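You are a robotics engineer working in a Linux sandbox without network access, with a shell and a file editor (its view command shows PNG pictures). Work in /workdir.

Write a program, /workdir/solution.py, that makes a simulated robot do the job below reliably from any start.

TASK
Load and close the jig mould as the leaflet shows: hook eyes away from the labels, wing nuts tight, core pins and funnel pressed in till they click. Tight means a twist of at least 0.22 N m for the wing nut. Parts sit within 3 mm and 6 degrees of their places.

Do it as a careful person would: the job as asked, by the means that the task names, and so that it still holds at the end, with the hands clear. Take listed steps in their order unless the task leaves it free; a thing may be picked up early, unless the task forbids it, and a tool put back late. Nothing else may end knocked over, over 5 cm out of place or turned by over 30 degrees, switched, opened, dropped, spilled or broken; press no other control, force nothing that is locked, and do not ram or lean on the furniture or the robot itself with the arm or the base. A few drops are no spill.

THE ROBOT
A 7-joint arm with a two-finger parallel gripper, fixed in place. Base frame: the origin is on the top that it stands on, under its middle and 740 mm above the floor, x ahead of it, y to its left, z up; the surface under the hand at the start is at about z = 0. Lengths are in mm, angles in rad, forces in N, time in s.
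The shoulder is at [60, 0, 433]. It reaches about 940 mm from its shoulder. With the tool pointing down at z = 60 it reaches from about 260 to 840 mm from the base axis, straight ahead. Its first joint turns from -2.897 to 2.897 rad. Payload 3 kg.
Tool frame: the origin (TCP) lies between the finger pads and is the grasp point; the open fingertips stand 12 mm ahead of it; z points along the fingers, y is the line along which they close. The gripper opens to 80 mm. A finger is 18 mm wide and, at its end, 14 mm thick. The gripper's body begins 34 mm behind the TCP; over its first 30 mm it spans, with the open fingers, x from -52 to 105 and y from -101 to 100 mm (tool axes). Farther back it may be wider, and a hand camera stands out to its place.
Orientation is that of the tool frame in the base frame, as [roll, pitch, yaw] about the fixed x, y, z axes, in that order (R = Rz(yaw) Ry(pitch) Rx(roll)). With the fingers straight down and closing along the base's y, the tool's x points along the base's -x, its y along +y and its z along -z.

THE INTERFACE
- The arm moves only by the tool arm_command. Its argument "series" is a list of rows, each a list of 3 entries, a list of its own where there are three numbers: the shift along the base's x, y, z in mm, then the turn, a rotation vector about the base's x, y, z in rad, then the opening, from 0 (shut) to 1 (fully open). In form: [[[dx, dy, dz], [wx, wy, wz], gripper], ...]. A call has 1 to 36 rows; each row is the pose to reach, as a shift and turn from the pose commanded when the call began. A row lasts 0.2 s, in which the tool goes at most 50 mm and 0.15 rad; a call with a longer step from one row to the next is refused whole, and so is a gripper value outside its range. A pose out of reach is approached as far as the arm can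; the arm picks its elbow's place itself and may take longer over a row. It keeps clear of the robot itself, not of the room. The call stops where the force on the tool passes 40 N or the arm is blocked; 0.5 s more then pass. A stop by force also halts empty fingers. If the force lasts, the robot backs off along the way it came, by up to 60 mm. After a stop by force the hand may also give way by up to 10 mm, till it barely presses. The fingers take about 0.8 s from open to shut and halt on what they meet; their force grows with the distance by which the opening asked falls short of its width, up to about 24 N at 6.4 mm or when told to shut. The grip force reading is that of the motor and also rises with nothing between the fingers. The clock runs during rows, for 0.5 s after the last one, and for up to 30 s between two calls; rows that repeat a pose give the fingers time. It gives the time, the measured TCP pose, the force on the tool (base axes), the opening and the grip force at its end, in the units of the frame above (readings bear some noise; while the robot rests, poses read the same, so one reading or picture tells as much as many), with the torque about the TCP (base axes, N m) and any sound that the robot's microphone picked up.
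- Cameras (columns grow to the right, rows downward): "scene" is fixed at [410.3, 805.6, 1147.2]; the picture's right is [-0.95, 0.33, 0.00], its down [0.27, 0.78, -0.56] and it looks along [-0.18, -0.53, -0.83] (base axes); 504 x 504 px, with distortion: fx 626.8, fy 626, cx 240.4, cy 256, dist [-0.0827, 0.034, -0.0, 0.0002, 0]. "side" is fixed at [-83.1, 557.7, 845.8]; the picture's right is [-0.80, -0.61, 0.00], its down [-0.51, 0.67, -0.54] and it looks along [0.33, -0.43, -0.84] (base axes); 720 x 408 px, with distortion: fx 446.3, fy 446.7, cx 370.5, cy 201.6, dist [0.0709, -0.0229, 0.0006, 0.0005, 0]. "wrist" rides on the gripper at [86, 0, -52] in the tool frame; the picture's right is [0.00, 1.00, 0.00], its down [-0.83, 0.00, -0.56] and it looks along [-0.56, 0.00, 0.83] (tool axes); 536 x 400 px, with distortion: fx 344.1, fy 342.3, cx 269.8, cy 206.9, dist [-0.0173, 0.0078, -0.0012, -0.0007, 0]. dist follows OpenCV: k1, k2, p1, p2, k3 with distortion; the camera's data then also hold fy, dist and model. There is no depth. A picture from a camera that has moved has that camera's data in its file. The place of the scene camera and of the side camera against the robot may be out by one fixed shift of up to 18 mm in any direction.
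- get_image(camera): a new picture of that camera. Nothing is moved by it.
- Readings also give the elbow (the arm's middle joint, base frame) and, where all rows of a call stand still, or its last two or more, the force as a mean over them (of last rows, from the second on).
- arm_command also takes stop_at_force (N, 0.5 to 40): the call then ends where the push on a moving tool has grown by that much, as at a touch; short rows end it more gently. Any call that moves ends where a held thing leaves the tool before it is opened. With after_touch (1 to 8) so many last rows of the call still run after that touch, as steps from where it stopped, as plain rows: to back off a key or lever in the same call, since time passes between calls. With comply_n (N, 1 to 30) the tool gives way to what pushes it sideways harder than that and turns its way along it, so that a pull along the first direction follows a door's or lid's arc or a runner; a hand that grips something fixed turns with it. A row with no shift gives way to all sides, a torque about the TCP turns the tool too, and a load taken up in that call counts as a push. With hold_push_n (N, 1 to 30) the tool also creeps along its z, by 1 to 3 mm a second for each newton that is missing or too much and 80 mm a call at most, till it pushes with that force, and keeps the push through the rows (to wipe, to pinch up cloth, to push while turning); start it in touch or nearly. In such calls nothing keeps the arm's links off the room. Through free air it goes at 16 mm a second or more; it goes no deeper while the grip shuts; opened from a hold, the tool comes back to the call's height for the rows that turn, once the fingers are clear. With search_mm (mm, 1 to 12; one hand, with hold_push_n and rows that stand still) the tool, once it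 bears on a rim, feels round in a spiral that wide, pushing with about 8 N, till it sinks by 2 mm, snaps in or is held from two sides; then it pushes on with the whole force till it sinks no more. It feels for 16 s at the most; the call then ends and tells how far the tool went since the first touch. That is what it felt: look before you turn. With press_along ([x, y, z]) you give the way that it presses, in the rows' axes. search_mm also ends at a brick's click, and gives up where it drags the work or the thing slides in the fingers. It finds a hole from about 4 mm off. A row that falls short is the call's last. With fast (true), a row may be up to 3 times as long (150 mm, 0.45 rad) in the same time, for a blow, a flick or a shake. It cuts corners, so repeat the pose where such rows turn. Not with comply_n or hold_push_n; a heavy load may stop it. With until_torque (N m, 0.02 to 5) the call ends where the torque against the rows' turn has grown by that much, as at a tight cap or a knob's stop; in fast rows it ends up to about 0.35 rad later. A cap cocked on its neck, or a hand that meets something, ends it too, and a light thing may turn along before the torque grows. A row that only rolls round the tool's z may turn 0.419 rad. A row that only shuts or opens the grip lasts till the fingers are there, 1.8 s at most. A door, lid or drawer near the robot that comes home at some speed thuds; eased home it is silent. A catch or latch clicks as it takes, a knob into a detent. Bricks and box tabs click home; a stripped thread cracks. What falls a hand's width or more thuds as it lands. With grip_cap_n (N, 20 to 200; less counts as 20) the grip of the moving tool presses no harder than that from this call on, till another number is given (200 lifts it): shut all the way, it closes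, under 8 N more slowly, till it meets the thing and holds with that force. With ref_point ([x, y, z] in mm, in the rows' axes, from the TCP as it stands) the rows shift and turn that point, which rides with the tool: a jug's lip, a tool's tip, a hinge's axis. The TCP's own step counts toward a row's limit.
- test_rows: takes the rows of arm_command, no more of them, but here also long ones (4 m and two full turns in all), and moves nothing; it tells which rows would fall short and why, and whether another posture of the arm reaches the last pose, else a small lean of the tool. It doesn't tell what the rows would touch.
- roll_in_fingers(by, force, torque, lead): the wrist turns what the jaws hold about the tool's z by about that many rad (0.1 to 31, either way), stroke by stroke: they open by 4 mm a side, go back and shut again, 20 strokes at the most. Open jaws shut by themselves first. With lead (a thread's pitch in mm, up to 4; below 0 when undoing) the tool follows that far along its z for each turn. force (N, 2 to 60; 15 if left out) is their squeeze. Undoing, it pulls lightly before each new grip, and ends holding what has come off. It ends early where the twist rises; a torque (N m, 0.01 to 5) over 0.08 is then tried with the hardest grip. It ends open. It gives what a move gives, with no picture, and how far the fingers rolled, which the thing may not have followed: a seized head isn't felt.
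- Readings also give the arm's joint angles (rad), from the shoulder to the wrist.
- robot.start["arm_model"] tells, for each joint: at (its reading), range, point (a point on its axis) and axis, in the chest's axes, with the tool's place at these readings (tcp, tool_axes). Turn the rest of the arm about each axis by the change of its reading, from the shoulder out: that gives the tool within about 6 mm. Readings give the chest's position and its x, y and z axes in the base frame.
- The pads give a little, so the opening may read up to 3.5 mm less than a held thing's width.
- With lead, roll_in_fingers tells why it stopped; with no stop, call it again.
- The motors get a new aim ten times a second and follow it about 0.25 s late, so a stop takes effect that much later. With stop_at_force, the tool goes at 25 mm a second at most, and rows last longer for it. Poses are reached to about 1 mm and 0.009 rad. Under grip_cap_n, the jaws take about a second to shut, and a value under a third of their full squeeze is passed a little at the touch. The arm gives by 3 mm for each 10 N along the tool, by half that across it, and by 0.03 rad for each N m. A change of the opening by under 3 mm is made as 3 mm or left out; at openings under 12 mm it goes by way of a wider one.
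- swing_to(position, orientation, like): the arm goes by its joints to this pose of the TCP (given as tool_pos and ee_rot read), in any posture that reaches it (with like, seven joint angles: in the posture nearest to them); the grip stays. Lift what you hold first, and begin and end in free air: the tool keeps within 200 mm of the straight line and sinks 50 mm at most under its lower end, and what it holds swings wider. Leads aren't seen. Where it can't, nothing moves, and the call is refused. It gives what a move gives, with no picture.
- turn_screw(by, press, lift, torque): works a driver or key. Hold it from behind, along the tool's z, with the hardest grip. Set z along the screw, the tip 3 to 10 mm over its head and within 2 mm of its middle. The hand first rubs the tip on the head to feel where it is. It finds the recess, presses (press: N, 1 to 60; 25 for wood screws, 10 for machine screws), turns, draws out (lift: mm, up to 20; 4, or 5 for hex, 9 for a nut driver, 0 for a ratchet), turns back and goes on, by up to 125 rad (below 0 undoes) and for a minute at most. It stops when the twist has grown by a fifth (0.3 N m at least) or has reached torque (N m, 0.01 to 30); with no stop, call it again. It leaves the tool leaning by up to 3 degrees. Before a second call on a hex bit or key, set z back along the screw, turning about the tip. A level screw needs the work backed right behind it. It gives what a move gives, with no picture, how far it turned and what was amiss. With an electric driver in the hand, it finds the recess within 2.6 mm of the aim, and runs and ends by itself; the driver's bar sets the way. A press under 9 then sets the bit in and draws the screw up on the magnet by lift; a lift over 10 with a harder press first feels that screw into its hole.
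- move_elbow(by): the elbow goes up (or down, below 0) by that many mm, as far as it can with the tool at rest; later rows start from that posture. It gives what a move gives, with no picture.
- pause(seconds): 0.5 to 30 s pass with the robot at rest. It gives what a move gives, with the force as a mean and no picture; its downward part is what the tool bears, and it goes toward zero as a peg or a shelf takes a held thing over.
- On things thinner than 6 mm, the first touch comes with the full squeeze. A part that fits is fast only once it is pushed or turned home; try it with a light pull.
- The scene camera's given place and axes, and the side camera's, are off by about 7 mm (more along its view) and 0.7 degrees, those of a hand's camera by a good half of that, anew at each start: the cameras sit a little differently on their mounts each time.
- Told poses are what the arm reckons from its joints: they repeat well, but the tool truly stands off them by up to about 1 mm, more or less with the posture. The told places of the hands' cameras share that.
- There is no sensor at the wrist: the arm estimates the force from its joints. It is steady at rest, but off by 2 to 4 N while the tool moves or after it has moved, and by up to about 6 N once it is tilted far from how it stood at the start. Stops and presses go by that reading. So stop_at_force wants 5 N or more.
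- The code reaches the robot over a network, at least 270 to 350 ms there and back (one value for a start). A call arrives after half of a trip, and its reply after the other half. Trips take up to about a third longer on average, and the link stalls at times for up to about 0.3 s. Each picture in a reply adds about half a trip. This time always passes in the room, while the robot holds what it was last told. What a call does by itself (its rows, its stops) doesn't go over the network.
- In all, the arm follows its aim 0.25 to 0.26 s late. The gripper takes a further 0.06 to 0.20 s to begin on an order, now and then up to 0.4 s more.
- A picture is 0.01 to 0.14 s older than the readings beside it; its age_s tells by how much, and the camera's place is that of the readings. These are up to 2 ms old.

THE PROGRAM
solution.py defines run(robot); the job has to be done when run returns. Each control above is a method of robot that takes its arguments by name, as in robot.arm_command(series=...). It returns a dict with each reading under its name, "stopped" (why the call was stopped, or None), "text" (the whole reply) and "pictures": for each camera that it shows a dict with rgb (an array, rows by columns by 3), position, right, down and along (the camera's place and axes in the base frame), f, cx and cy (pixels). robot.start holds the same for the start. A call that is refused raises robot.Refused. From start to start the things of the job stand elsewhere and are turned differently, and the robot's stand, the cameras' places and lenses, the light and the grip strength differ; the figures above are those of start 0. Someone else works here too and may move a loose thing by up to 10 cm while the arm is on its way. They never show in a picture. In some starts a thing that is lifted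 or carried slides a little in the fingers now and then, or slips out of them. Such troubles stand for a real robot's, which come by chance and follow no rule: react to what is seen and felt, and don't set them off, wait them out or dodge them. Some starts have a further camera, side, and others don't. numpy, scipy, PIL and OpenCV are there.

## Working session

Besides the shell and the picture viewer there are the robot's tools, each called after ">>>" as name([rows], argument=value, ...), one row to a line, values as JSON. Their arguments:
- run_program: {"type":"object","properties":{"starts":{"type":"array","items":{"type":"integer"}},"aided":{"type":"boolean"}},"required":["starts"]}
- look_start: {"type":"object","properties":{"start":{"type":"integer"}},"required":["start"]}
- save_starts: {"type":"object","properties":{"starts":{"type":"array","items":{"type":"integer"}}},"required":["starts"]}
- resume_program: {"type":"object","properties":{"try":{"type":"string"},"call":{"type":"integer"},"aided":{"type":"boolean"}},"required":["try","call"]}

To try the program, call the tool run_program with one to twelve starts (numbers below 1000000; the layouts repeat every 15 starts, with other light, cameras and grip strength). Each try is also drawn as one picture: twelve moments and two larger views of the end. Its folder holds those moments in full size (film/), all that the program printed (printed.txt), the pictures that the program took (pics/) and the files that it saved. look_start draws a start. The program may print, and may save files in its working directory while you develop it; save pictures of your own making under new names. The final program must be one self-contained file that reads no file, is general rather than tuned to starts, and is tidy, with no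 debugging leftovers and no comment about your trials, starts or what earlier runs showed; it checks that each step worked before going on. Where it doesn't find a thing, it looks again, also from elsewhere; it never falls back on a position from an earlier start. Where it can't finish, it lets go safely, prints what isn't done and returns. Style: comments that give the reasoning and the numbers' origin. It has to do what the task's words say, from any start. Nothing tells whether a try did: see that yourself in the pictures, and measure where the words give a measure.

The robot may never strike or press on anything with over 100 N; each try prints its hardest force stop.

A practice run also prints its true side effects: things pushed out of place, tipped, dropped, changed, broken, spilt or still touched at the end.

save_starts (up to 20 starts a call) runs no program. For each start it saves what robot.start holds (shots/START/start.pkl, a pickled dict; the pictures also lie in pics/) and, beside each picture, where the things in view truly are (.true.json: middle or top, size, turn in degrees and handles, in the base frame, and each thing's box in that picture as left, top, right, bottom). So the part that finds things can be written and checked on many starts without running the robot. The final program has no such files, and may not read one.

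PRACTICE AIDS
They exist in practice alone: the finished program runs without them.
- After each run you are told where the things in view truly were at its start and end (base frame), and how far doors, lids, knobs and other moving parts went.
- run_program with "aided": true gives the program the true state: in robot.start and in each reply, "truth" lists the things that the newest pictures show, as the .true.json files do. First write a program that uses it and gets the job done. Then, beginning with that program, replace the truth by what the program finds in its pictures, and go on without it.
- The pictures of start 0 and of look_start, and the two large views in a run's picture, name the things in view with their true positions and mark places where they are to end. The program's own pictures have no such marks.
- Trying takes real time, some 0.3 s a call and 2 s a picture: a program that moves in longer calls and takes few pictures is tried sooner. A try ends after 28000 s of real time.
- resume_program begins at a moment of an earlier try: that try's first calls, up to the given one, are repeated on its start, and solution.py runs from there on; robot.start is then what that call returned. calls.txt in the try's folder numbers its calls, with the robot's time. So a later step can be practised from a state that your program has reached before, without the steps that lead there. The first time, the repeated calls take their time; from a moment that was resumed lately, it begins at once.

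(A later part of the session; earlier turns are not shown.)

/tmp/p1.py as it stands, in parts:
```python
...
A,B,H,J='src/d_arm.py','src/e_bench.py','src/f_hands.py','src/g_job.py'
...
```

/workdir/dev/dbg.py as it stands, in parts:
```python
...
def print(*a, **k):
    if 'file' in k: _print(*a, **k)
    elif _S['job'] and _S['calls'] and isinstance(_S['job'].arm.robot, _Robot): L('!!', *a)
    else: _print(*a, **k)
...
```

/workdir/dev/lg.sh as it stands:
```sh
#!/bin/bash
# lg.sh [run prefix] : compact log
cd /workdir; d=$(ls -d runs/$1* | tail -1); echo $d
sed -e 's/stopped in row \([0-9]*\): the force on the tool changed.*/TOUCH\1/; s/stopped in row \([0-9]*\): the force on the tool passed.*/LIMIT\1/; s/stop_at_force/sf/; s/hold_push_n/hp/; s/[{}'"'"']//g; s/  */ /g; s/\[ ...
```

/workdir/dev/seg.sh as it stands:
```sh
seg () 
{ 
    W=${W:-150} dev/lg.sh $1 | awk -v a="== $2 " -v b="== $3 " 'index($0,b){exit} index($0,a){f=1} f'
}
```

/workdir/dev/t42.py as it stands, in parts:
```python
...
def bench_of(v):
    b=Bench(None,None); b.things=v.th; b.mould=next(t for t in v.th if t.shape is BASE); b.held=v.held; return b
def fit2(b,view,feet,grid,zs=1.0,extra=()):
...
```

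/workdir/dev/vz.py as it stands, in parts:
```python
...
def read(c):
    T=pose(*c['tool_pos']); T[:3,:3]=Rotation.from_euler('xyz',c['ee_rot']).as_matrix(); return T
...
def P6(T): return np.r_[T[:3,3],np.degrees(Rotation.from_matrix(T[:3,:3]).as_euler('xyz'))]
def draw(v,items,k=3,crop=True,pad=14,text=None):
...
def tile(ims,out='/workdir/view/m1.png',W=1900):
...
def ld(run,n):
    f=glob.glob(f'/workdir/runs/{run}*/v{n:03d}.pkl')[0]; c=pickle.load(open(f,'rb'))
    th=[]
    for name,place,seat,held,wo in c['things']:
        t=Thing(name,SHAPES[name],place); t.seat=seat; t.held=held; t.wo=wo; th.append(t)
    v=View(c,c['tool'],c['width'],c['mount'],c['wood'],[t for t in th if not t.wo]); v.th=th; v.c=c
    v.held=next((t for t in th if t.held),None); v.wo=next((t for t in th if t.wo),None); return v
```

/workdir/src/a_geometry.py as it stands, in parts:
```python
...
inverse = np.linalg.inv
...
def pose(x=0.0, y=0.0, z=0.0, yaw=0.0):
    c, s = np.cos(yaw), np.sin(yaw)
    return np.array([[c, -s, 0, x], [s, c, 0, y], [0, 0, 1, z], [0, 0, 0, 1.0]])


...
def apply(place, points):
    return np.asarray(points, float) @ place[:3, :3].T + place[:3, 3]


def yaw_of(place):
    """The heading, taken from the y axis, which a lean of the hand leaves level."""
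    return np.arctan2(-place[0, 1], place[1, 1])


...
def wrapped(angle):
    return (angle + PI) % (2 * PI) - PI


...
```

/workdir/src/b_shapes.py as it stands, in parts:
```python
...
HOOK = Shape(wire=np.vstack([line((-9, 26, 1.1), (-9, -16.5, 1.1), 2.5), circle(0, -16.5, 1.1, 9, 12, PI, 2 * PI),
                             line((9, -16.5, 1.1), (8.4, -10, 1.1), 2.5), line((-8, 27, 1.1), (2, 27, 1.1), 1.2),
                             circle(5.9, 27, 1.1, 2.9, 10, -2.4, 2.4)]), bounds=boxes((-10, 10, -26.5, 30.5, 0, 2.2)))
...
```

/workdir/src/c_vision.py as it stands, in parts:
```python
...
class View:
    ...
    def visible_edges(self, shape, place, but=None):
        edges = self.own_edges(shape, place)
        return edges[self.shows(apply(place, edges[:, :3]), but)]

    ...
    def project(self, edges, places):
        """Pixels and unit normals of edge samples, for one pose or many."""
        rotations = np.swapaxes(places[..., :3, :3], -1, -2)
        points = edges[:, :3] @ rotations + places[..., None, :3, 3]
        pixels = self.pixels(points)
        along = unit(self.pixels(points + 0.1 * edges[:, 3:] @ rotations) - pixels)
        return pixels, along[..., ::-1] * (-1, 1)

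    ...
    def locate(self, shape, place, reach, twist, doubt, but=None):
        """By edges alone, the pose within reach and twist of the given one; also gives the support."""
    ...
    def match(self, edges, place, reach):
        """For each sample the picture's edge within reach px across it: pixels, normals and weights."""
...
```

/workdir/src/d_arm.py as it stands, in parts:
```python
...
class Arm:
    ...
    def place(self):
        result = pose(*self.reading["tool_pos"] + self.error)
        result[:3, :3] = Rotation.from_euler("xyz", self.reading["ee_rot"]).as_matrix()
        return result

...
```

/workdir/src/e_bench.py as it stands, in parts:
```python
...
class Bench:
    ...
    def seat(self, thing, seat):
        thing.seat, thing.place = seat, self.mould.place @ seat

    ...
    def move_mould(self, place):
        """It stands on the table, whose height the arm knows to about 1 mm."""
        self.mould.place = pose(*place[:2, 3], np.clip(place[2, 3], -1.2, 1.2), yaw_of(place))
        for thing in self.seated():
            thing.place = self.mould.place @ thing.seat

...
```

```bash
cd /workdir/dev && . ./seg.sh && (cd ..; seg 049_start143 8 9 | tail -22); cat > t44.py <<'P'
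from vz import *
ims=[]
for n in (77,78,79):
    v=ld('049_start143',n)
    t=min([t for t in v.c['truth'] if 'hook' in t['name']],key=lambda t:np.linalg.norm(v.tool[:2,3]-t['centre'][:2])); print(t['centre'],t['tilt'],t['foot_top_z'],t['yaw'],P6(v.tool))
    h=v.held or v.wo
    if n==77: h=ld('049_start143',78).held; h.place=v.tool@ld('049_start143',78).c['in_hand']
    ims.append(draw(v,[(HOOK,h.place)],k=4,pad=40,text=str(n)))
tile(ims,W=2150)
P
python t44.py
```

```text
[487] swing [-0.232, 0.548, -0.316, 2.3, -2.663, -0.349, -1.03]
[491] !! INJECTED hook f 1.0 [270. 0.] lean -0.35
[491] !! Trying again: injected.
[492] v71 seek hook [262.02 -8.74 117.9]
[499] swing [0.342, 0.529, -0.527, 2.332, -2.484, -0.433, -1.133]
[505] swing [0.293, 0.518, -0.464, 2.321, -2.564, -0.414, -1.84]
[508] seen 1.60@[241. -49. 27.] 1.50@[241. -49. 27.] 0.83@[240. -47. 27.]
[508] v74 refound hook [239.8 -46.9 26.2 0. 0. -147.5] err [-1.2 1.1 0.3] -0.5 cpu 146
[513] v75 measure hook True err [-1. 0.8 0.3] -0.7
[515] v76 measure hook True err [-1.5 0.5 0.3] -0.2
[517] cmd sf: 7 z 43.5 F [-0.9, 0.1, 0.8] T -0.16 w 15.6 
[518] cmd sf: 6 z 38.4 F [-1.2, -1.0, -0.5] T -0.25 w 15.6 TOUCH8
[519] closed hook w 0.7 of 1.2
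[521] picked hook [-9. 11.5 9.6 180. 0. 90.] w 0.7 q [-0.94 0.31 0.27 2.9 -2.17 0.1 -0.64]
[525] v77 held 0.64 [-3.1 -0.1 9.4 -0.1 0.4 0.2] err [-4.8 0.5 -4.1] -0.2
[525] v77 mould 0.91 [244.41 65.41 0.32] -90.14
[528] v78 held 0.64 [-3.1 -0.2 9.5 -0. 0.4 0.2] err [-4.1 0.3 -5.] -0.2
[528] v78 mould 0.84 [244.53 65.43 0.19] -90.08
[531] cmd sf: 6 z 53.1 F [-0.4, -1.4, 0.8] T -0.34 w 0.7 
[531] let go at 0.3
[536] v79 mould 0.88 [244.32 65.5 0.41] -90.05
[536] v79 inspect [-0.2 0.3 0.1 -0.1 0. -0.1] err [-4.7 -0.2 -0.9] 0.9
[242.0, -7.0, 101.0] 15 [97.0, 106.0] -90.0 [ 251.94    2.29  114.87 -179.81    0.51   -0.01]
[245.0, -6.0, 48.0] 15 [43.0, 52.0] -90.0 [ 255.68    2.93   60.97 -179.75    0.58   -0.  ]
[246.0, -6.0, 36.0] 3 [33.0, 39.0] -91.0 [256.21   2.6   80.27 179.79   0.77   0.01]
```

View /workdir/view/m1.png

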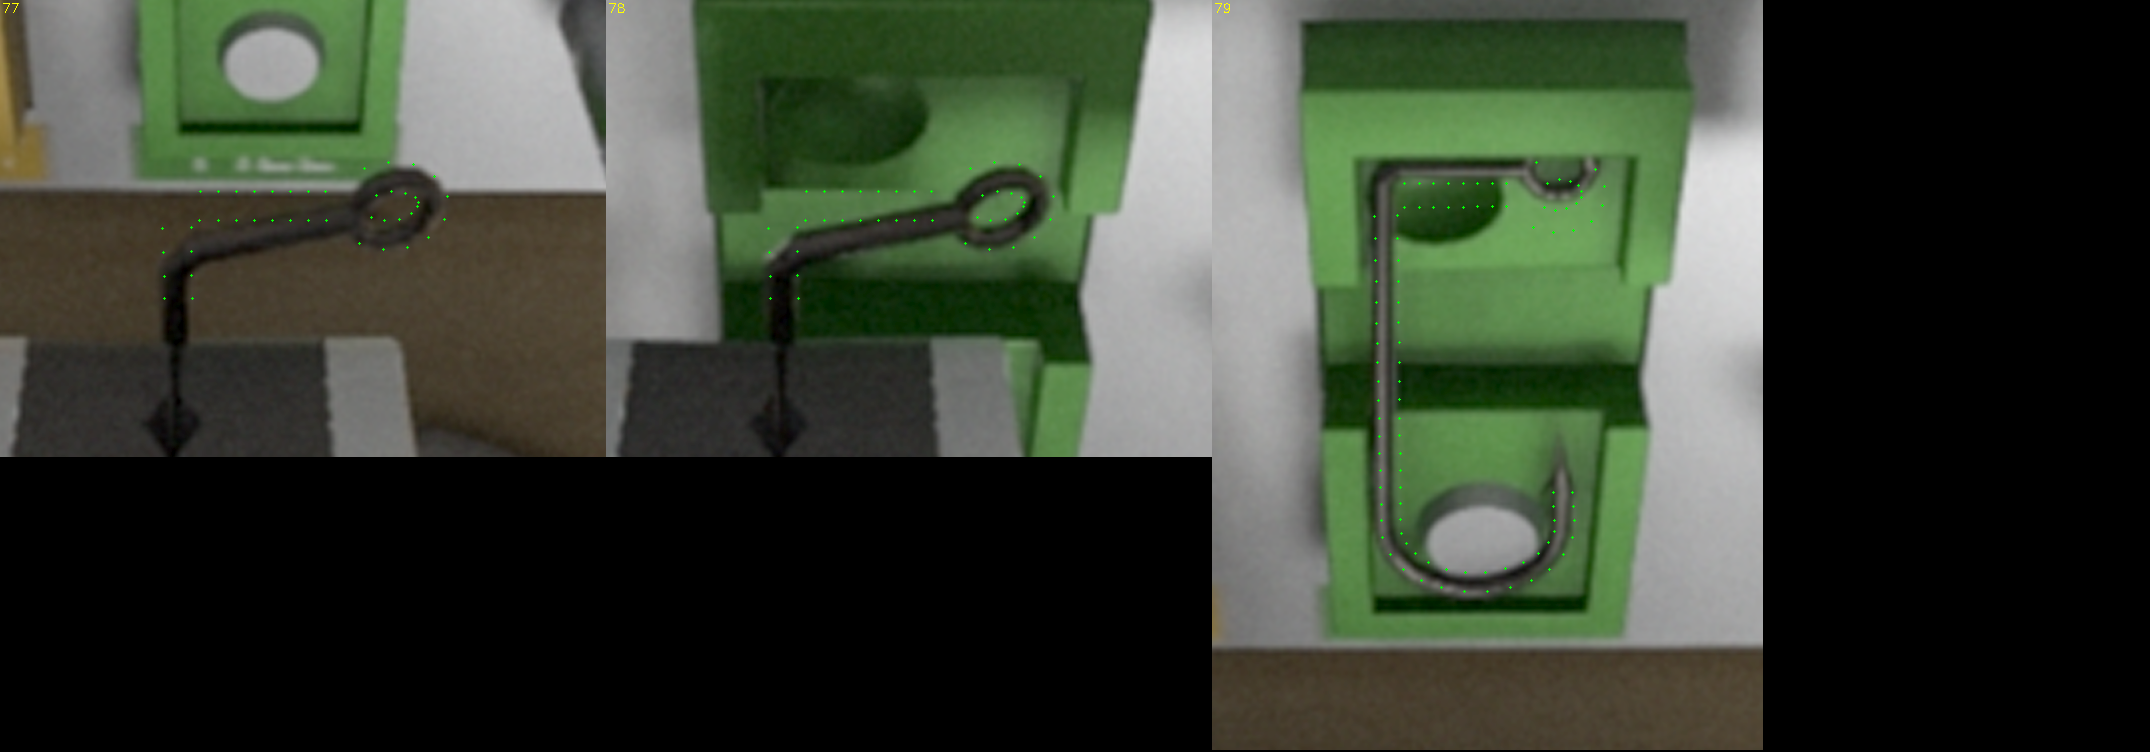

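```bash
cd /workdir/dev && cat > t45.py <<'P'
from t42 import *
def one(a):
    run,n=a; v=ld(run,n); h=v.wo
    if h is None or h.shape is not HOOK or h.seat is None: return
    b=bench_of(v); p,s=fit2(b,v,(),1); b.move_mould(p)
    T=[t for t in v.c['truth'] if 'hook' in t['name']]; B=[t for t in v.c['truth'] if t['name']=='mould base']
    if not T or not B: return
    t=min(T,key=lambda t:np.linalg.norm(h.place[:2,3]-t['centre'][:2])); M=pose(*B[0]['centre'][:2],0,np.radians(B[0]['yaw']))
    off=apply(inverse(M),t['centre'])-h.seat[:3,3]
    out=[]
    for reach,doubt in ((1,[2,2,.5,.01,.01,.05]),(5,[2,2,.5,.01,.01,.05]),(5,[2,2,2,.06,.06,.05])):
        pl,s=v.locate(HOOK,h.place,reach,.2,doubt); o=P6(inverse(h.place)@pl)
        e=v.visible_edges(HOOK,pl); tg,nm,w=v.match(e,pl,1.5); px=v.project(e,pl)[0]; ok=w*(np.abs(((px-tg)*nm).sum(1))<1)
        out.append(f"s {s:.2f} leg {ok[(e[:,1]>25)&(e[:,0]<2)&(e[:,0]>-8)].mean():.2f} bend {ok[e[:,1]<-22].mean():.2f} {o[[0,1,2,3,5]].round(1)}")
    return f"{run} {n} true {off.round()} tilt {t['tilt']} dy {np.degrees(wrapped(np.radians(t['yaw'])-yaw_of(M))):.0f} | "+' | '.join(out)
if __name__=='__main__':
    A=[]
    for d in sorted(glob.glob('/workdir/runs/04[7-9]*')):
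        run=os.path.basename(d)
        if os.path.exists(d+'/log.txt'): A+=[(run,int(m)) for m in re.findall(r' v(\d+) inspect',open(d+'/log.txt').read()) if os.path.exists(f'{d}/v{int(m):03d}.pkl')]
    with Pool(2) as p: R=[r for r in p.map(one,A) if r]
    open('t45.txt','w').write('\n'.join(R))
    print(len(R))
P
OMP_NUM_THREADS=1 OPENBLAS_NUM_THREADS=1 timeout 570 python t45.py; sed 's/  */ /g; s/\[ /[/g; s/_start/_/; s/\. / /g; s/\.\]/]/g' t45.txt > t45b.txt; grep -v "tilt 0" t45b.txt | cut -c1-220; echo; grep "tilt 0" t45b.txt | awk -F'|' '{split($2,a," "); print a[2], $1, $2}' | sort -n | head -25 | cut -c1-150
```

```text
106
047_107 54 true [-0 0 1] tilt 1 dy 0 | s 0.81 leg 0.73 bend 0.77 [0.9 -0.2 -0.1 0.2 0.8] | s 0.80 leg 0.73 bend 0.77 [0.9 -0.3 -0.1 0.1 0.8] | s 0.81 leg 0.80 bend 0.86 [0.8 -0.8 -1 0.5 0.5]
047_112 87 true [1 -1 1] tilt 1 dy 1 | s 0.81 leg 0.73 bend 0.81 [1.1 -1.9 0.4 0.5 1.4] | s 0.81 leg 0.73 bend 0.81 [1.1 -1.9 0.4 0.5 1.4] | s 0.83 leg 0.73 bend 0.99 [1.1 -2.2 0.6 0.8 1.2]
047_112 92 true [0 1 1] tilt 1 dy 0 | s 0.77 leg 0.37 bend 0.85 [0.7 0.2 0.5 0.6 -0.3] | s 0.77 leg 0.37 bend 0.85 [0.7 0.2 0.5 0.6 -0.3] | s 0.86 leg 0.98 bend 0.92 [0.7 0.1 0.7 1 -0.4]
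047_112 118 true [-0 -0 2] tilt 3 dy 0 | s 0.69 leg 0.83 bend 0.71 [-0.2 0 0.1 -0.3 3.7] | s 0.71 leg 0.62 bend 0.24 [0.3 -2.4 -0.1 0.3 0.4] | s 0.80 leg 0.93 bend 0.71 [0.3 -2.1 0.1 1.5 0.5]
047_114 58 true [0 1 2] tilt 2 dy 0 | s 0.80 leg 0.86 bend 0.85 [0.4 -0.7 -0.2 0.3 -0.2] | s 0.80 leg 0.86 bend 0.85 [0.4 -0.7 -0.2 0.3 -0.2] | s 0.80 leg 0.86 bend 0.85 [0.3 -0.6 -0.3 0.5 -0.1]
048_124 71 true [-1 -1 1] tilt 1 dy 0 | s 0.80 leg 0.92 bend 0.56 [-0.6 -0.3 0 -0.2 0.1] | s 0.80 leg 0.92 bend 0.56 [-0.6 -0.3 0 -0.2 0.1] | s 0.82 leg 0.96 bend 0.71 [-0.5 -0.9 -0.6 -0.5 0 ]
048_125 58 true [-1 -1 1] tilt 1 dy 0 | s 0.80 leg 0.92 bend 0.64 [-0.2 -0.8 -0.2 0.3 0.5] | s 0.78 leg 0.92 bend 0.64 [-0.2 -0.8 -0.2 0.3 0.5] | s 0.81 leg 0.74 bend 0.74 [-0.2 -1.6 -1.1 -0.1 0.4]
048_126 60 true [0 -0 1] tilt 1 dy 0 | s 0.85 leg 0.55 bend 0.91 [0.2 -0.5 0.2 0.3 -0.4] | s 0.85 leg 0.55 bend 0.91 [0.2 -0.5 0.2 0.3 -0.4] | s 0.81 leg 0.42 bend 0.91 [0.2 -0.5 0.4 0.8 -0.4]
048_126 85 true [0 -0 1] tilt 1 dy 0 | s 0.83 leg 0.49 bend 0.84 [0.2 -0.2 0.1 0.1 -0.2] | s 0.83 leg 0.49 bend 0.84 [0.2 -0.2 0.1 0.1 -0.2] | s 0.86 leg 0.67 bend 0.91 [0.2 -0.2 0.2 0.4 -0.2]
049_135 88 true [-3 -0 2] tilt 4 dy -6 | s 0.74 leg 0.66 bend 0.49 [-1.8 0.3 0.2 -0.1 -5.6] | s 0.76 leg 0.48 bend 0.56 [-1.9 0.1 0 -0.1 -5.7] | s 0.81 leg 0.67 bend 0.69 [-1.7 -0.6 1.1 -1.6 -5.1]
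049_137 57 true [-1 3 2] tilt 4 dy 0 | s 0.64 leg 0.55 bend 0.47 [-1.2 1.7 -0 0.1 -0.8] | s 0.66 leg 0.61 bend 0.52 [-1.3 1.7 -0.1 0.2 -1 ] | s 0.67 leg 0.49 bend 0.54 [-1.3 1.9 0 0.4 -1 ]
049_137 101 true [-1 3 2] tilt 4 dy 0 | s 0.55 leg 0.36 bend 0.31 [-0.8 0.7 0.1 0 1.6] | s 0.77 leg 0.89 bend 0.76 [-0.9 3.2 0.1 0.1 1.1] | s 0.77 leg 0.89 bend 0.90 [-0.9 2.9 0.5 0 1 ]
049_140 175 true [0 1 1] tilt 3 dy 0 | s 0.89 leg 0.90 bend 0.84 [-0.4 0.5 0.3 -0.7 0.5] | s 0.89 leg 0.90 bend 0.84 [-0.4 0.5 0.3 -0.7 0.5] | s 0.89 leg 0.82 bend 0.91 [-0.4 0.2 -0 -1.3 0.5]
049_140 216 true [0 1 1] tilt 3 dy 0 | s 0.82 leg 0.98 bend 0.71 [-0.7 0.8 -0 -0.2 0.1] | s 0.82 leg 0.98 bend 0.71 [-0.7 0.8 -0 -0.2 0.1] | s 0.84 leg 0.97 bend 0.64 [-0.6 0.4 -0.7 -0.6 0.3]
049_141 188 true [-1 0 1] tilt 1 dy 0 | s 0.87 leg 0.74 bend 0.92 [-0 0.2 0.3 0.5 -0.5] | s 0.91 leg 0.74 bend 0.99 [-0 0.2 0.3 0.5 -0.4] | s 0.91 leg 0.79 bend 0.99 [-0 0.2 0.3 0.5 -0.4]
049_141 209 true [-1 0 1] tilt 1 dy 0 | s 0.93 leg 0.91 bend 0.99 [-0 0.3 0.2 0.3 -0.4] | s 0.92 leg 0.91 bend 0.99 [-0 0.3 0.2 0.4 -0.4] | s 0.93 leg 0.97 bend 0.92 [0 0.2 0.4 0.9 -0.5]
049_142 135 true [-0 -4 2] tilt 3 dy -4 | s 0.71 leg 0.62 bend 0.57 [0.3 -0.7 -0.1 -0.4 -4.9] | s 0.82 leg 0.80 bend 0.88 [0.1 -3.3 -0.1 -0.4 -4.9] | s 0.86 leg 0.74 bend 0.99 [0.1 -3.7 0.9 -1.9 -4.9]
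049_143 79 true [-1 4 2] tilt 3 dy -1 | s 0.65 leg 0.37 bend 0.78 [-0.2 0.3 0.1 -0.1 -0.1] | s 0.69 leg 0.99 bend 0.59 [-0.1 4.2 0.1 -0.4 -0.5] | s 0.72 leg 0.99 bend 0.49 [-0.1 3.4 0.2 -2.9 -0.4]
049_143 103 true [-1 4 2] tilt 3 dy -1 | s 0.67 leg 0.66 bend 0.91 [-0.6 2 0.1 -0.2 2.3] | s 0.63 leg 0.74 bend 0.40 [-0.7 4.2 0.1 -0 2 ] | s 0.62 leg 0.60 bend 0.48 [-1.6 2.9 0.4 -3 0.2]

0.58 049_137 128 true [-1 1 1] tilt 0 dy -1   s 0.58 leg 0.48 bend 0.49 [0.4 1.4 -0 -0.1 0.3] 
0.60 047_109 85 true [0 -0 1] tilt 0 dy 0   s 0.60 leg 0.54 bend 0.84 [0.7 -1.6 -0.1 -0 -0.8] 
0.62 048_125 51 true [-0 -0 1] tilt 0 dy 0   s 0.62 leg 0.55 bend 0.84 [-0.4 -0.6 -0.1 -0 0.9] 
0.63 047_109 90 true [-1 -0 1] tilt 0 dy 0   s 0.63 leg 0.42 bend 0.42 [0 -1.1 -0.3 0.3 0.5] 
0.65 047_109 67 true [-1 -1 1] tilt 0 dy 0   s 0.65 leg 0.66 bend 0.76 [-0.1 0.7 0.1 -0.2 0.6] 
0.65 049_145 59 true [0 -1 1] tilt 0 dy 0   s 0.65 leg 0.79 bend 0.63 [1.1 -0.5 0.1 -0 2.6] 
0.66 048_124 66 true [1 -1 1] tilt 0 dy 0   s 0.66 leg 0.68 bend 0.70 [0.6 -1.3 -0.2 0.1 1 ] 
0.66 049_137 72 true [-1 1 1] tilt 0 dy -1   s 0.66 leg 0.74 bend 0.47 [0.5 -0.7 0.1 -0 -0.1] 
0.66 049_145 98 true [0 0 1] tilt 0 dy 0   s 0.66 leg 0.85 bend 0.69 [0.3 0.6 -0.1 -0.2 0.8] 
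0.67 049_137 130 true [0 -1 1] tilt 0 dy 1   s 0.67 leg 0.53 bend 0.61 [0.8 -0.8 -0.2 0.3 1.2] 
0.68 048_128 62 true [-2 -0 1] tilt 0 dy 0   s 0.68 leg 0.93 bend 0.70 [-1.4 -0.9 -0.3 0.2 -0.3] 
0.68 049_137 82 true [0 -1 1] tilt 0 dy 1   s 0.68 leg 0.88 bend 0.77 [1.3 -1.2 -0.3 0.6 1.9] 
0.69 047_109 100 true [0 -0 1] tilt 0 dy 0   s 0.69 leg 0.78 bend 0.56 [0.9 -0.7 -0.1 -0.1 1 ] 
0.69 048_124 51 true [-1 -1 1] tilt 0 dy 0   s 0.69 leg 0.86 bend 0.50 [-1.5 -1.2 -0.2 0.1 0.3] 
0.69 049_137 127 true [-0 1 1] tilt 0 dy 0   s 0.69 leg 0.84 bend 0.70 [0.7 0.6 -0.2 0.1 -0.3] 
0.70 049_143 100 true [-0 0 1] tilt 0 dy 0   s 0.70 leg 0.67 bend 0.64 [0 0.2 -0.3 0.3 0.5] 
0.71 047_106 55 true [0 -0 1] tilt 0 dy -1   s 0.71 leg 0.68 bend 0.81 [1.1 -1 -0.4 0.5 0.9] 
0.71 049_137 129 true [-0 1 1] tilt 0 dy 0   s 0.71 leg 0.66 bend 0.76 [0.3 0.4 -0.1 0 0.7] 
0.71 049_145 74 true [0 0 1] tilt 0 dy 0   s 0.71 leg 0.73 bend 0.83 [0.3 -0 -0 -0.3 -0.3] 
0.72 047_109 95 true [-1 1 1] tilt 0 dy 0   s 0.72 leg 0.90 bend 0.77 [0.2 0.5 0.1 -0.4 -0.1] 
0.72 049_145 97 true [0 -1 1] tilt 0 dy 0   s 0.72 leg 0.60 bend 0.48 [0.1 -0.7 0 -0.3 0.4] 
0.73 047_114 70 true [0 -0 1] tilt 0 dy 0   s 0.73 leg 0.48 bend 0.64 [1.1 -0.5 -0.2 0.1 1.8] 
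0.73 048_122 47 true [-0 2 1] tilt 0 dy -1   s 0.73 leg 0.97 bend 0.54 [0.6 0.9 -0.1 -0 0.1] 
0.74 049_140 56 true [1 0 1] tilt 0 dy -1   s 0.74 leg 0.92 bend 0.78 [0.8 0.3 0.1 -0.2 0.2] 
0.75 048_128 47 true [0 0 1] tilt 0 dy -1   s 0.75 leg 0.86 bend 0.70 [1 -0.2 -0.2 0.4 0.2] 
```

```bash
cd /workdir && . dev/seg.sh; seg 049_start137 5 6 | grep -v "swing\|seen"; seg 049_start142 5 9 | grep -v "swing\|seen" | grep -B14 "v135 inspect"; cd dev;  cat > t46.py <<'P'
from vz import *
ims=[]
for r,n in (('137',56),('137',57),('142',134),('142',135)):
    v=ld('049_start'+r,n)
    t=min([t for t in v.c['truth'] if 'hook' in t['name']],key=lambda t:np.linalg.norm(v.tool[:2,3]-t['centre'][:2])); print(t['centre'],t['tilt'],t['foot_top_z'],t['yaw'],P6(v.tool))
    h=v.held or v.wo
    ims.append(draw(v,[(HOOK,h.place)],k=4,pad=40,text=str(n)))
tile(ims,W=2350)
P
python t46.py
```

```text
[376] == 5 hook 1 t 634.3 cpu 122 wall 728 
[382] v53 measure hook True err [1.2 1.7 0.4] 0.5
[384] v54 measure hook True err [0.2 1.9 0.4] 0.4
[386] cmd sf: 7 z 35.8 F [-0.3, 0.6, 1.9] T 0.22 w 16.6 
[387] cmd sf: 6 z 28.8 F [-0.8, -0.5, 0.7] T 0.25 w 16.6 
[388] closed hook w 0.6 of 1.2
[390] picked hook [-9. 7.5 10.2 180. 0. 90.] w 0.6 q [-0.85 0.41 -0.34 2.67 -2.14 -0.16 -1.38]
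[394] v55 held 0.78 [-2.2 0. 1.3 0. 0.4 0.] err [-2. 2.5 -1.2] 0.0
[394] v55 mould 0.83 [290.46 -55.07 0.47] -135.0
[397] v56 held 0.84 [-2.1 0.2 1.3 -0.1 0.4 0.1] err [-2. 2.7 -1.4] 0.0
[397] v56 mould 0.81 [290.1 -55.2 0.71] -134.97
[398] cmd sf: 6 z 48.8 F [-0.2, 1.4, 2.2] T 0.12 w 0.6 TOUCH5
[398] let go at 3.0
[403] v57 mould 0.86 [290.34 -54.98 0.8] -134.89
[403] v57 inspect [-1.3 1.7 -0.1 0.2 0. -1.] err [-2.3 2.6 -0.5] 0.1
[341.0, -4.0, 46.0] 0 [44.0, 47.0] -135.0 [ 352.3    -1.59   54.9  -179.91    0.4   -44.86]
[341.0, -4.0, 36.0] 4 [33.0, 39.0] -135.0 [ 351.77   -1.73   81.78 -179.86    0.38  -44.89]
[245.0, -329.0, 35.0] 0 [33.0, 36.0] -91.0 [ 248.23 -327.5   114.46  179.95   -0.29 -179.63]
[244.0, -375.0, 36.0] 3 [33.0, 39.0] -94.0 [ 248.44 -375.26  115.64 -179.8     0.16 -179.59]
```

View /workdir/view/m1.png

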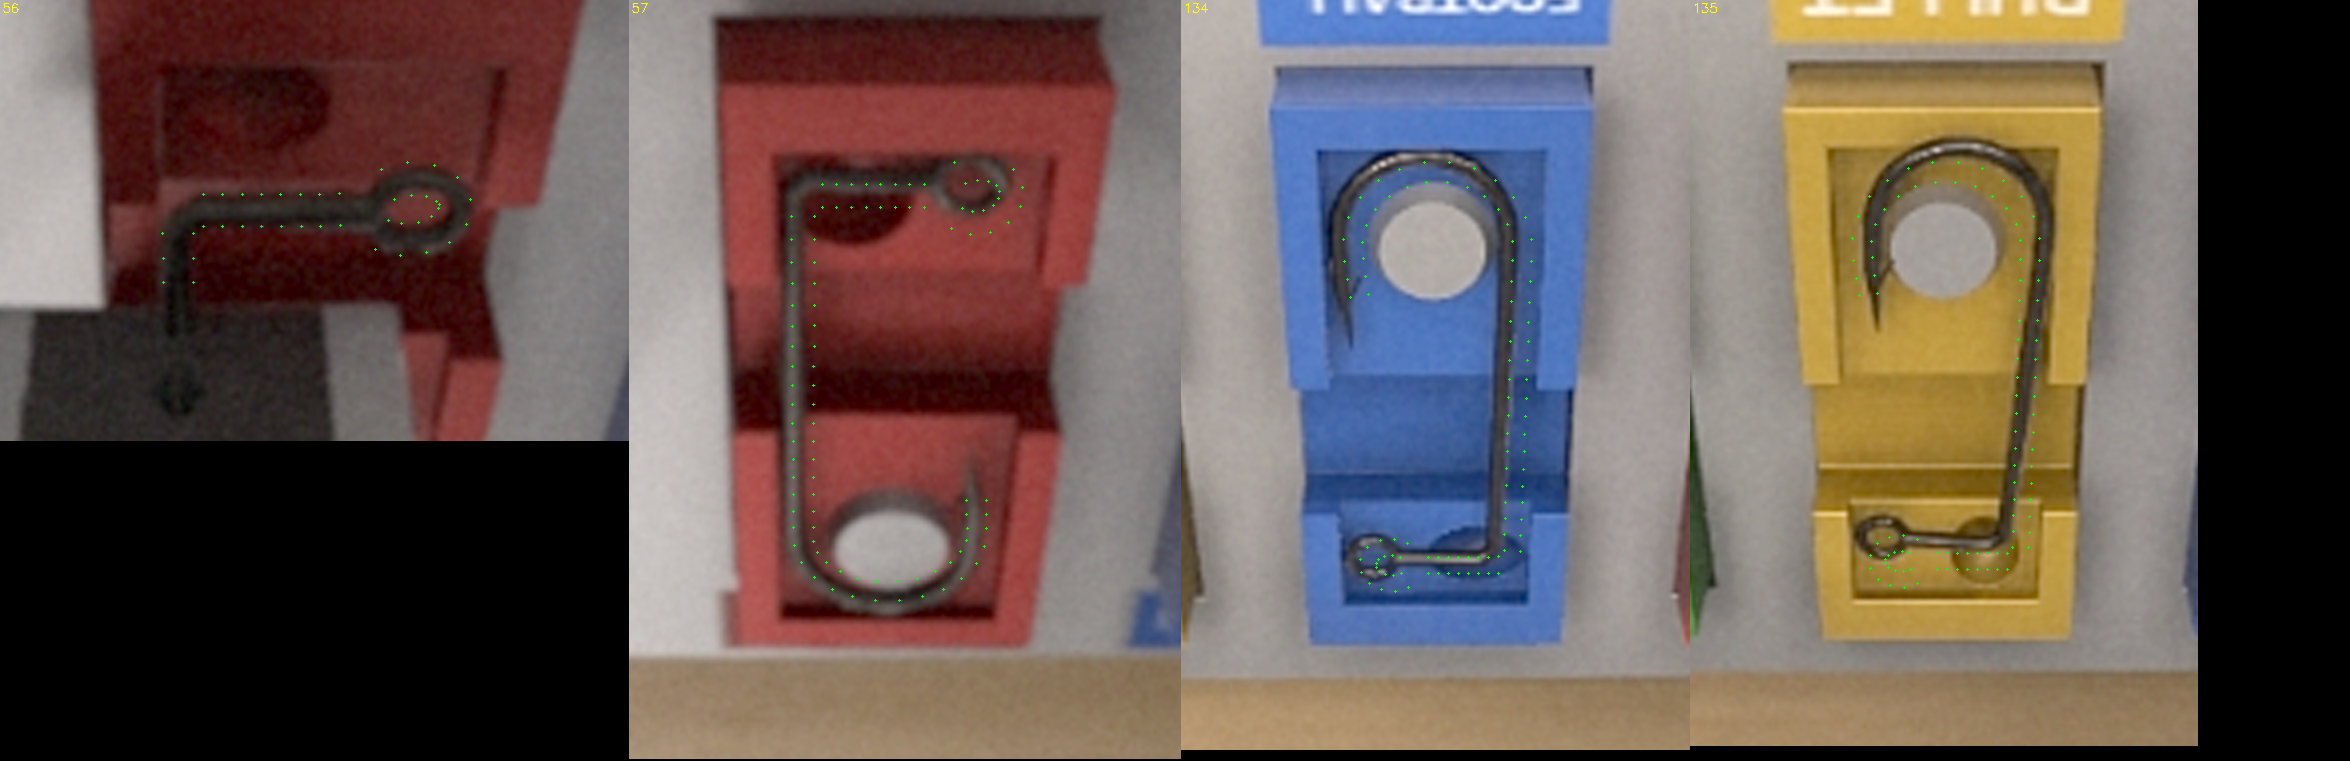

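```bash
cd /workdir && . dev/seg.sh; seg 049_start135 8 11 | grep -v "swing" | cut -c1-140 | tail -n +8 | head -150
```

```text
[496] v63 follow rack [184.3 -255.4 -0. 0. -0. -106.9] 
[496] slid rack [-0. -30.] True
[501] v64 measure hook True err [0.2 1. 0.4] 0.5
[503] v65 measure hook True err [0. 1.1 0.4] 0.5
[505] cmd sf: 7 z 36.3 F [-1.2, -1.7, 1.0] T 0.19 w 16.0 
[506] cmd sf: 6 z 29.0 F [-1.6, -2.3, 1.2] T 0.2 w 16.0 
[507] closed hook w 0.7 of 1.2
[509] picked hook [-9. 7.5 10.2 180. 0. 90.] w 0.7 q [-0.93 0.37 -0.17 2.71 -2.4 -0.09 -1.54]
[516] !! INJECTED hook f 1.0 [268. -2.] lean -0.35
[516] !! Trying again: injected.
[517] v65 seek hook [259.9 -10.79 117.2]
[533] seen 1.19@[254. -30. 33.] 0.94@[253. -30. 31.] 0.64@[255. -29. 34.]
[533] v68 refound hook [251.6 -28.7 32.1 -8.7 -4.4 -118.2] err [-0.2 0.3 0.1] -0.9 cpu 159
[541] v69 measure hook True err [0.3 0.3 0.1] -0.3
[543] v70 measure hook True err [1.1 0.2 0.1] -1.5
[545] cmd sf: 7 z 51.7 F [0.0, 0.2, -0.4] T 0.14 w 53.0 
[546] cmd sf: 6 z 47.7 F [2.2, 0.6, 0.6] T 0.02 w 53.0 TOUCH8
[549] !! Trying again: the fingers did not close on the hook.
[550] v70 seek hook [254.81 -29.8 32.83]
[563] seen 1.18@[253. -32. 32.] 0.77@[253. -33. 30.] 0.34@[291. -38. 4.]
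[563] v73 refound hook [251.2 -30.8 31.4 -10.6 -3.2 -123.9] err [0.4 1.2 -0.5] -1.6 cpu 186
[572] v74 measure hook True err [0.6 0.3 -0.5] -1.4
[574] v75 measure hook True err [-0.5 0.6 -0.5] -1.0
[576] cmd sf: 7 z 52.0 F [-0.4, 0.8, -0.2] T 0.1 w 61.9 
[577] cmd sf: 6 z 48.6 F [0.6, -1.5, 1.7] T 0.27 w 61.9 TOUCH7
[580] !! Trying again: the fingers did not close on the hook.
[581] v75 seek hook [252.15 -32.47 32.12]
[594] seen 1.69@[265. -38. 27.] 1.38@[265. -38. 27.] 0.38@[291. -39. 6.]
[594] v78 refound hook [262.9 -37.5 26.2 0. 0. -111.5] err [-0.1 0.5 0.3] -0.5 cpu 213
[599] v79 measure hook True err [-0.4 0.3 0.3] -0.3
[601] v80 measure hook True err [-0.8 0.3 0.3] 0.6
[603] cmd sf: 7 z 42.9 F [-0.5, -0.9, -0.1] T 0.16 w 27.5 
[604] cmd sf: 6 z 38.9 F [0.9, 0.1, 0.5] T 0.12 w 27.5 TOUCH8
[605] closed hook w 17.3 of 19.643010236320116
[607] picked hook [-0.3 22. 9.6 180. 0. 88.4] w 17.3 q [-0.35 0.35 -0.11 2.75 -2.38 -0.06 -0.83]
[607] set aside 0
[607] set down [78. 419.4 0. 0. 0. 159.6]
[609] cmd z 113.7 F [-0.5, -2.9, 0.3] T 0.06 w 0.0 stopped in row 6: the held thing left the tool; the commande left the tool; the commanded
[609] !! DROP hook at [324.3, 90.7, 113.2] t 1067.9 
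[609] !! Trying again: the arm stopped in row 6: the held thing left the tool.
[611] v80 seek hook [311.17 104.74 101.79]
[625] seen 0.86@[258. 45. 40.] 0.48@[259. 45. 42.] 0.39@[239. 76. 36.]
[625] v83 refound hook [257.7 43.3 38.5 19.3 -18.8 -27.1] err [0.2 0.1 1.5] 7.4 cpu 261
[630] v84 measure hook True err [0.2 -0.3 1.5] 6.5
[632] v85 measure hook True err [-0.1 -0.2 1.5] 6.9
[634] cmd sf: 7 z 59.0 F [-0.8, -1.8, -0.3] T 0.14 w 15.6 
[635] cmd sf: 6 z 51.5 F [-1.5, -0.2, 0.2] T 0.14 w 15.6 
[636] closed hook w 0.7 of 1.2
[638] picked hook [-5.6 14.6 10.7 158.1 -35.4 -83.3] w 0.7 q [-0.42 0.24 0.52 2.98 -1.28 0.39 0.28]
[643] v86 held 0.55 [1.5 0.5 1.3 -0.4 -0.1 0.3] err [-0.2 -0.4 1.9] 6.7
[643] v86 mould 0.92 [245.15 65.85 -0.3] -90.12
[646] v87 held 0.66 [1.5 0.6 1.3 -0.5 -0.2 0.3] err [-0.4 -0.4 1.5] 6.0
[646] v87 mould 0.89 [245.13 65.96 -0.16] -90.09
[648] cmd sf: 6 z 48.4 F [-0.7, -0.7, 1.3] T 0.21 w 0.7 TOUCH5
[648] let go at 4.3
[653] v88 mould 0.91 [245.09 65.76 -0.33] -90.11
[653] v88 inspect [-1.9 0.1 0. -0.1 0. -5.7] err [-0. -1.7 -1.6] 5.9
[653] !! FAILED Trouble(Trouble(the hook does not lie in its place)) 
[654] == 9 putting the hooks rack back t 1156.8 cpu 265 wall 1347 
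[654] slide rack [184.3 -255.4 -0. 0. -0. -106.9] [0.53 31.22]
[659] v89 follow rack [184.4 -255.5 -0. 0. 0. -107.] 
[662] cmd sf: 6 z 30.2 F [1.3, 0.2, 1.6] T 0.27 w 0.0 TOUCH7
[663] cmd hp: 9 z 30.0 F [-0.6, 1.0, 10.7] T 0.14 w 0.0 
[664] cmd hp: 9 z 29.9 F [2.6, -5.1, 8.1] T 0.07 w 0.0 
[665] cmd hp: 9 z 29.8 F [-0.5, -4.9, 9.6] T -0.02 w 0.0 
[670] v90 follow rack [184.5 -222.7 0. 0. 0. -106.9] 
[670] slid rack [0.53 31.22] True
[670] == 10 dowel 1 t 1181.7 cpu 266 wall 1363 
[676] v91 measure dowel True err [0.8 0.5 -0.] 0.0
[678] v92 measure dowel True err [0.5 0.8 -0.] 0.0
[680] cmd sf: 7 z 51.6 F [-0.3, 0.3, 0.3] T 0.24 w 30.3 
[681] cmd sf: 6 z 43.4 F [1.8, -0.2, 0.2] T 0.17 w 30.3 
[682] closed dowel w 10.9 of 11.2
[684] picked dowel [0. 0. 37. 180. 0. 135.] w 10.9 q [-0.95 0.37 0.16 2.7 -0.66 0.09 0.65]
[688] !! INJECTED dowel f 0 [352. -192.] lean 0.0
[688] !! Trying again: injected.
[689] v92 seek dowel [352.2 -192.4 98.9]
[699] seen 1.09@[351. -207. 25.] 1.07@[351. -206. 25.] 1.06@[351. -206. 26.]
[699] v95 refound dowel [361.8 -223.7 24.7 -121.2 90. 0.] err [0.4 1.4 0.7] 0.0 cpu 275
[704] v96 measure dowel True err [0.9 1.9 0.7] 0.0
[706] v97 measure dowel True err [0.8 1.4 0.7] 0.0
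[708] cmd sf: 7 z 40.7 F [0.7, 0.7, -0.6] T 0.28 w 19.7 
[709] cmd sf: 6 z 32.5 F [-1.1, -0.7, 0.2] T 0.25 w 19.7 
[710] closed dowel w 10.5 of 11.999783998056017
[712] picked dowel [-7.6 0. 20. 180. -90. 0.] w 10.5 q [-0.84 0.35 0.07 2.76 -0.62 0.04 0.88]
[712] set aside 0
[712] set down [76.6 419.2 5.9 104.2 90. 0.]
[719] cmd sf: 6 z 14.3 F [0.1, 0.4, 2.5] T 0.18 w 10.5 TOUCH15
[721] v97 seek dowel [71.75 399.79 5.95]
[732] seen 0.97@[72. 401. 5.] 0.92@[72. 400. 6.] 0.82@[71. 398. 6.]
[732] v100 refound dowel [66.6 381.4 4.6 -75.6 90. 0.] err [1.6 0.8 -1.4] 0.0 cpu 296
[737] v101 measure dowel True err [0.9 1.7 -1.4] 0.0
[739] v102 measure dowel True err [-1. -1.4 -1.4] 0.0
[741] cmd sf: 7 z 22.4 F [0.2, 0.5, 0.7] T 0.24 w 29.9 
[742] cmd sf: 6 z 14.8 F [1.2, -2.4, 0.4] T 0.0 w 29.9 
[743] closed dowel w 10.9 of 11.2
[745] cmd z 115.2 F [-1.2, -0.6, -0.6] T 0.12 w 0.0 stopped in row 5: the held thing left the tool; the commande left the tool; the commande
[745] !! DROP dowel at [73.5, 412.7, 114.9] t 1322.9 
[746] cmd sf: 12 z 115.1 F [-1.1, -0.5, -0.4] T 0.11 w 0.0 
[747] picked dowel [-9.9 -0. 34.8 180. -69.9 0.] w 0.0 q [0.3 0.99 1.08 2.32 -1.04 1.04 -2.26]
[752] !! Trying again: the dowel is no longer in the fingers as it was.
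[753] v103 seek dowel [269.06 178.01 108.18]
[768] seen 0.16@[224. 139. 23.] 0.10@[223. 138. 32.] 0.08@[225. 138. 18.]
[777] seen 0.16@[448. 179. 6.] 0.10@[448. 179. 6.] 0.08@[443. 178. 12.]
[786] seen -0.24@[182. 394. 37.] -0.25@[180. 389. 71.] -0.28@[181. 395. 39.]
[803] seen 0.15@[141. 217. 83.] 0.14@[223. 179. 49.] 0.09@[126. 240. 54.]
[821] seen 0.07@[155. 95. 67.] 0.06@[155. 91. 66.] 0.04@[222. 165. 52.]
[830] seen 0.13@[306. 44. 63.] 0.10@[286. 57. 26.] 0.08@[283. 20. 24.]
[844] seen 0.12@[452. 176. 6.] 0.08@[460. 36. 6.] 0.01@[450. 179. 6.]
[844] !! Trying again: the dowel was not found again.
[852] v125 mould 0.9 [244.69 65.82 -0.06] -90.13
[895] survey 13 views; mount [-0.2 -0.8 -5.3 0.2 0.3 -0.1] strangers 22 cpu 384
[895] mould base 245,66,-90; leaflet 507,128,-88; rack 185,-223,-107; cover 421,62,-87; funnel 367,-293,0; core pin 314,-321,-0; core pin 30
[895] v138 seek dowel [269.06 178.01 108.18]
[919] seen 0.13@[225. 138. 17.] 0.07@[226. 136. 20.] 0.02@[268. 179. 27.]
[928] seen 0.09@[449. 180. 8.] 0.09@[379. 177. 12.] 0.07@[450. 179. 6.]
[937] seen 0.07@[313. 335. 13.] 0.03@[311. 335. 19.] 0.02@[310. 335. 16.]
[946] seen 0.33@[129. 211. 71.] 0.33@[129. 211. 71.] 0.28@[143. 211. 82.]
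[961] seen 0.06@[227. 120. 69.] 0.04@[225. 90. 42.] -0.04@[225. 117. 31.]
[970] seen 0.21@[295. 78. 16.] 0.18@[294. 111. 12.] 0.16@[285. 19. 27.]
[987] seen 0.15@[440. 126. 6.] 0.07@[442. 92. 22.] 0.07@[441. 102. 7.]
[987] v159 refound dowel [108.9 210.6 71. -0.8 90. 0.] err [33.9 -274.2 65.] 0.0 cpu 427
[987] !! Trying again: no way to the dowel.
[987] v159 seek dowel [128.87 210.84 70.98]
[1002] seen 0.28@[141. 216. 84.] 0.20@[119. 279. 24.] 0.19@[116. 295. 6.]
[1014] seen 0.13@[228. 137. 21.] 0.12@[225. 138. 17.] 0.04@[268. 179. 29.]
[1023] seen 0.14@[449. 180. 6.] 0.11@[391. 189. 12.] 0.11@[390. 188. 11.]
[1032] seen 0.07@[313. 335. 13.] -0.01@[305. 342. 19.] -0.07@[269. 179. 43.]
[1041] seen 0.35@[129. 211. 71.] 0.34@[129. 211. 71.] 0.25@[129. 211. 71.]
[1050] seen 0.21@[224. 143. 20.] 0.16@[225. 139. 18.] 0.04@[223. 114. 41.]
[1066] seen 0.13@[293. 84. 28.] 0.13@[293. 42. 29.] 0.13@[293. 90. 27.]
[1075] seen 0.09@[394. 187. 7.] 0.02@[451. 154. 11.] -0.03@[385. 129. 12.]
[1075] v183 refound dowel [108.8 210.5 71.1 -1. 90. 0.] err [33.8 -274.1 65.1] 0.0 cpu 475
[1075] !! FAILED Trouble(NoWay(no way to the dowel)) 
```

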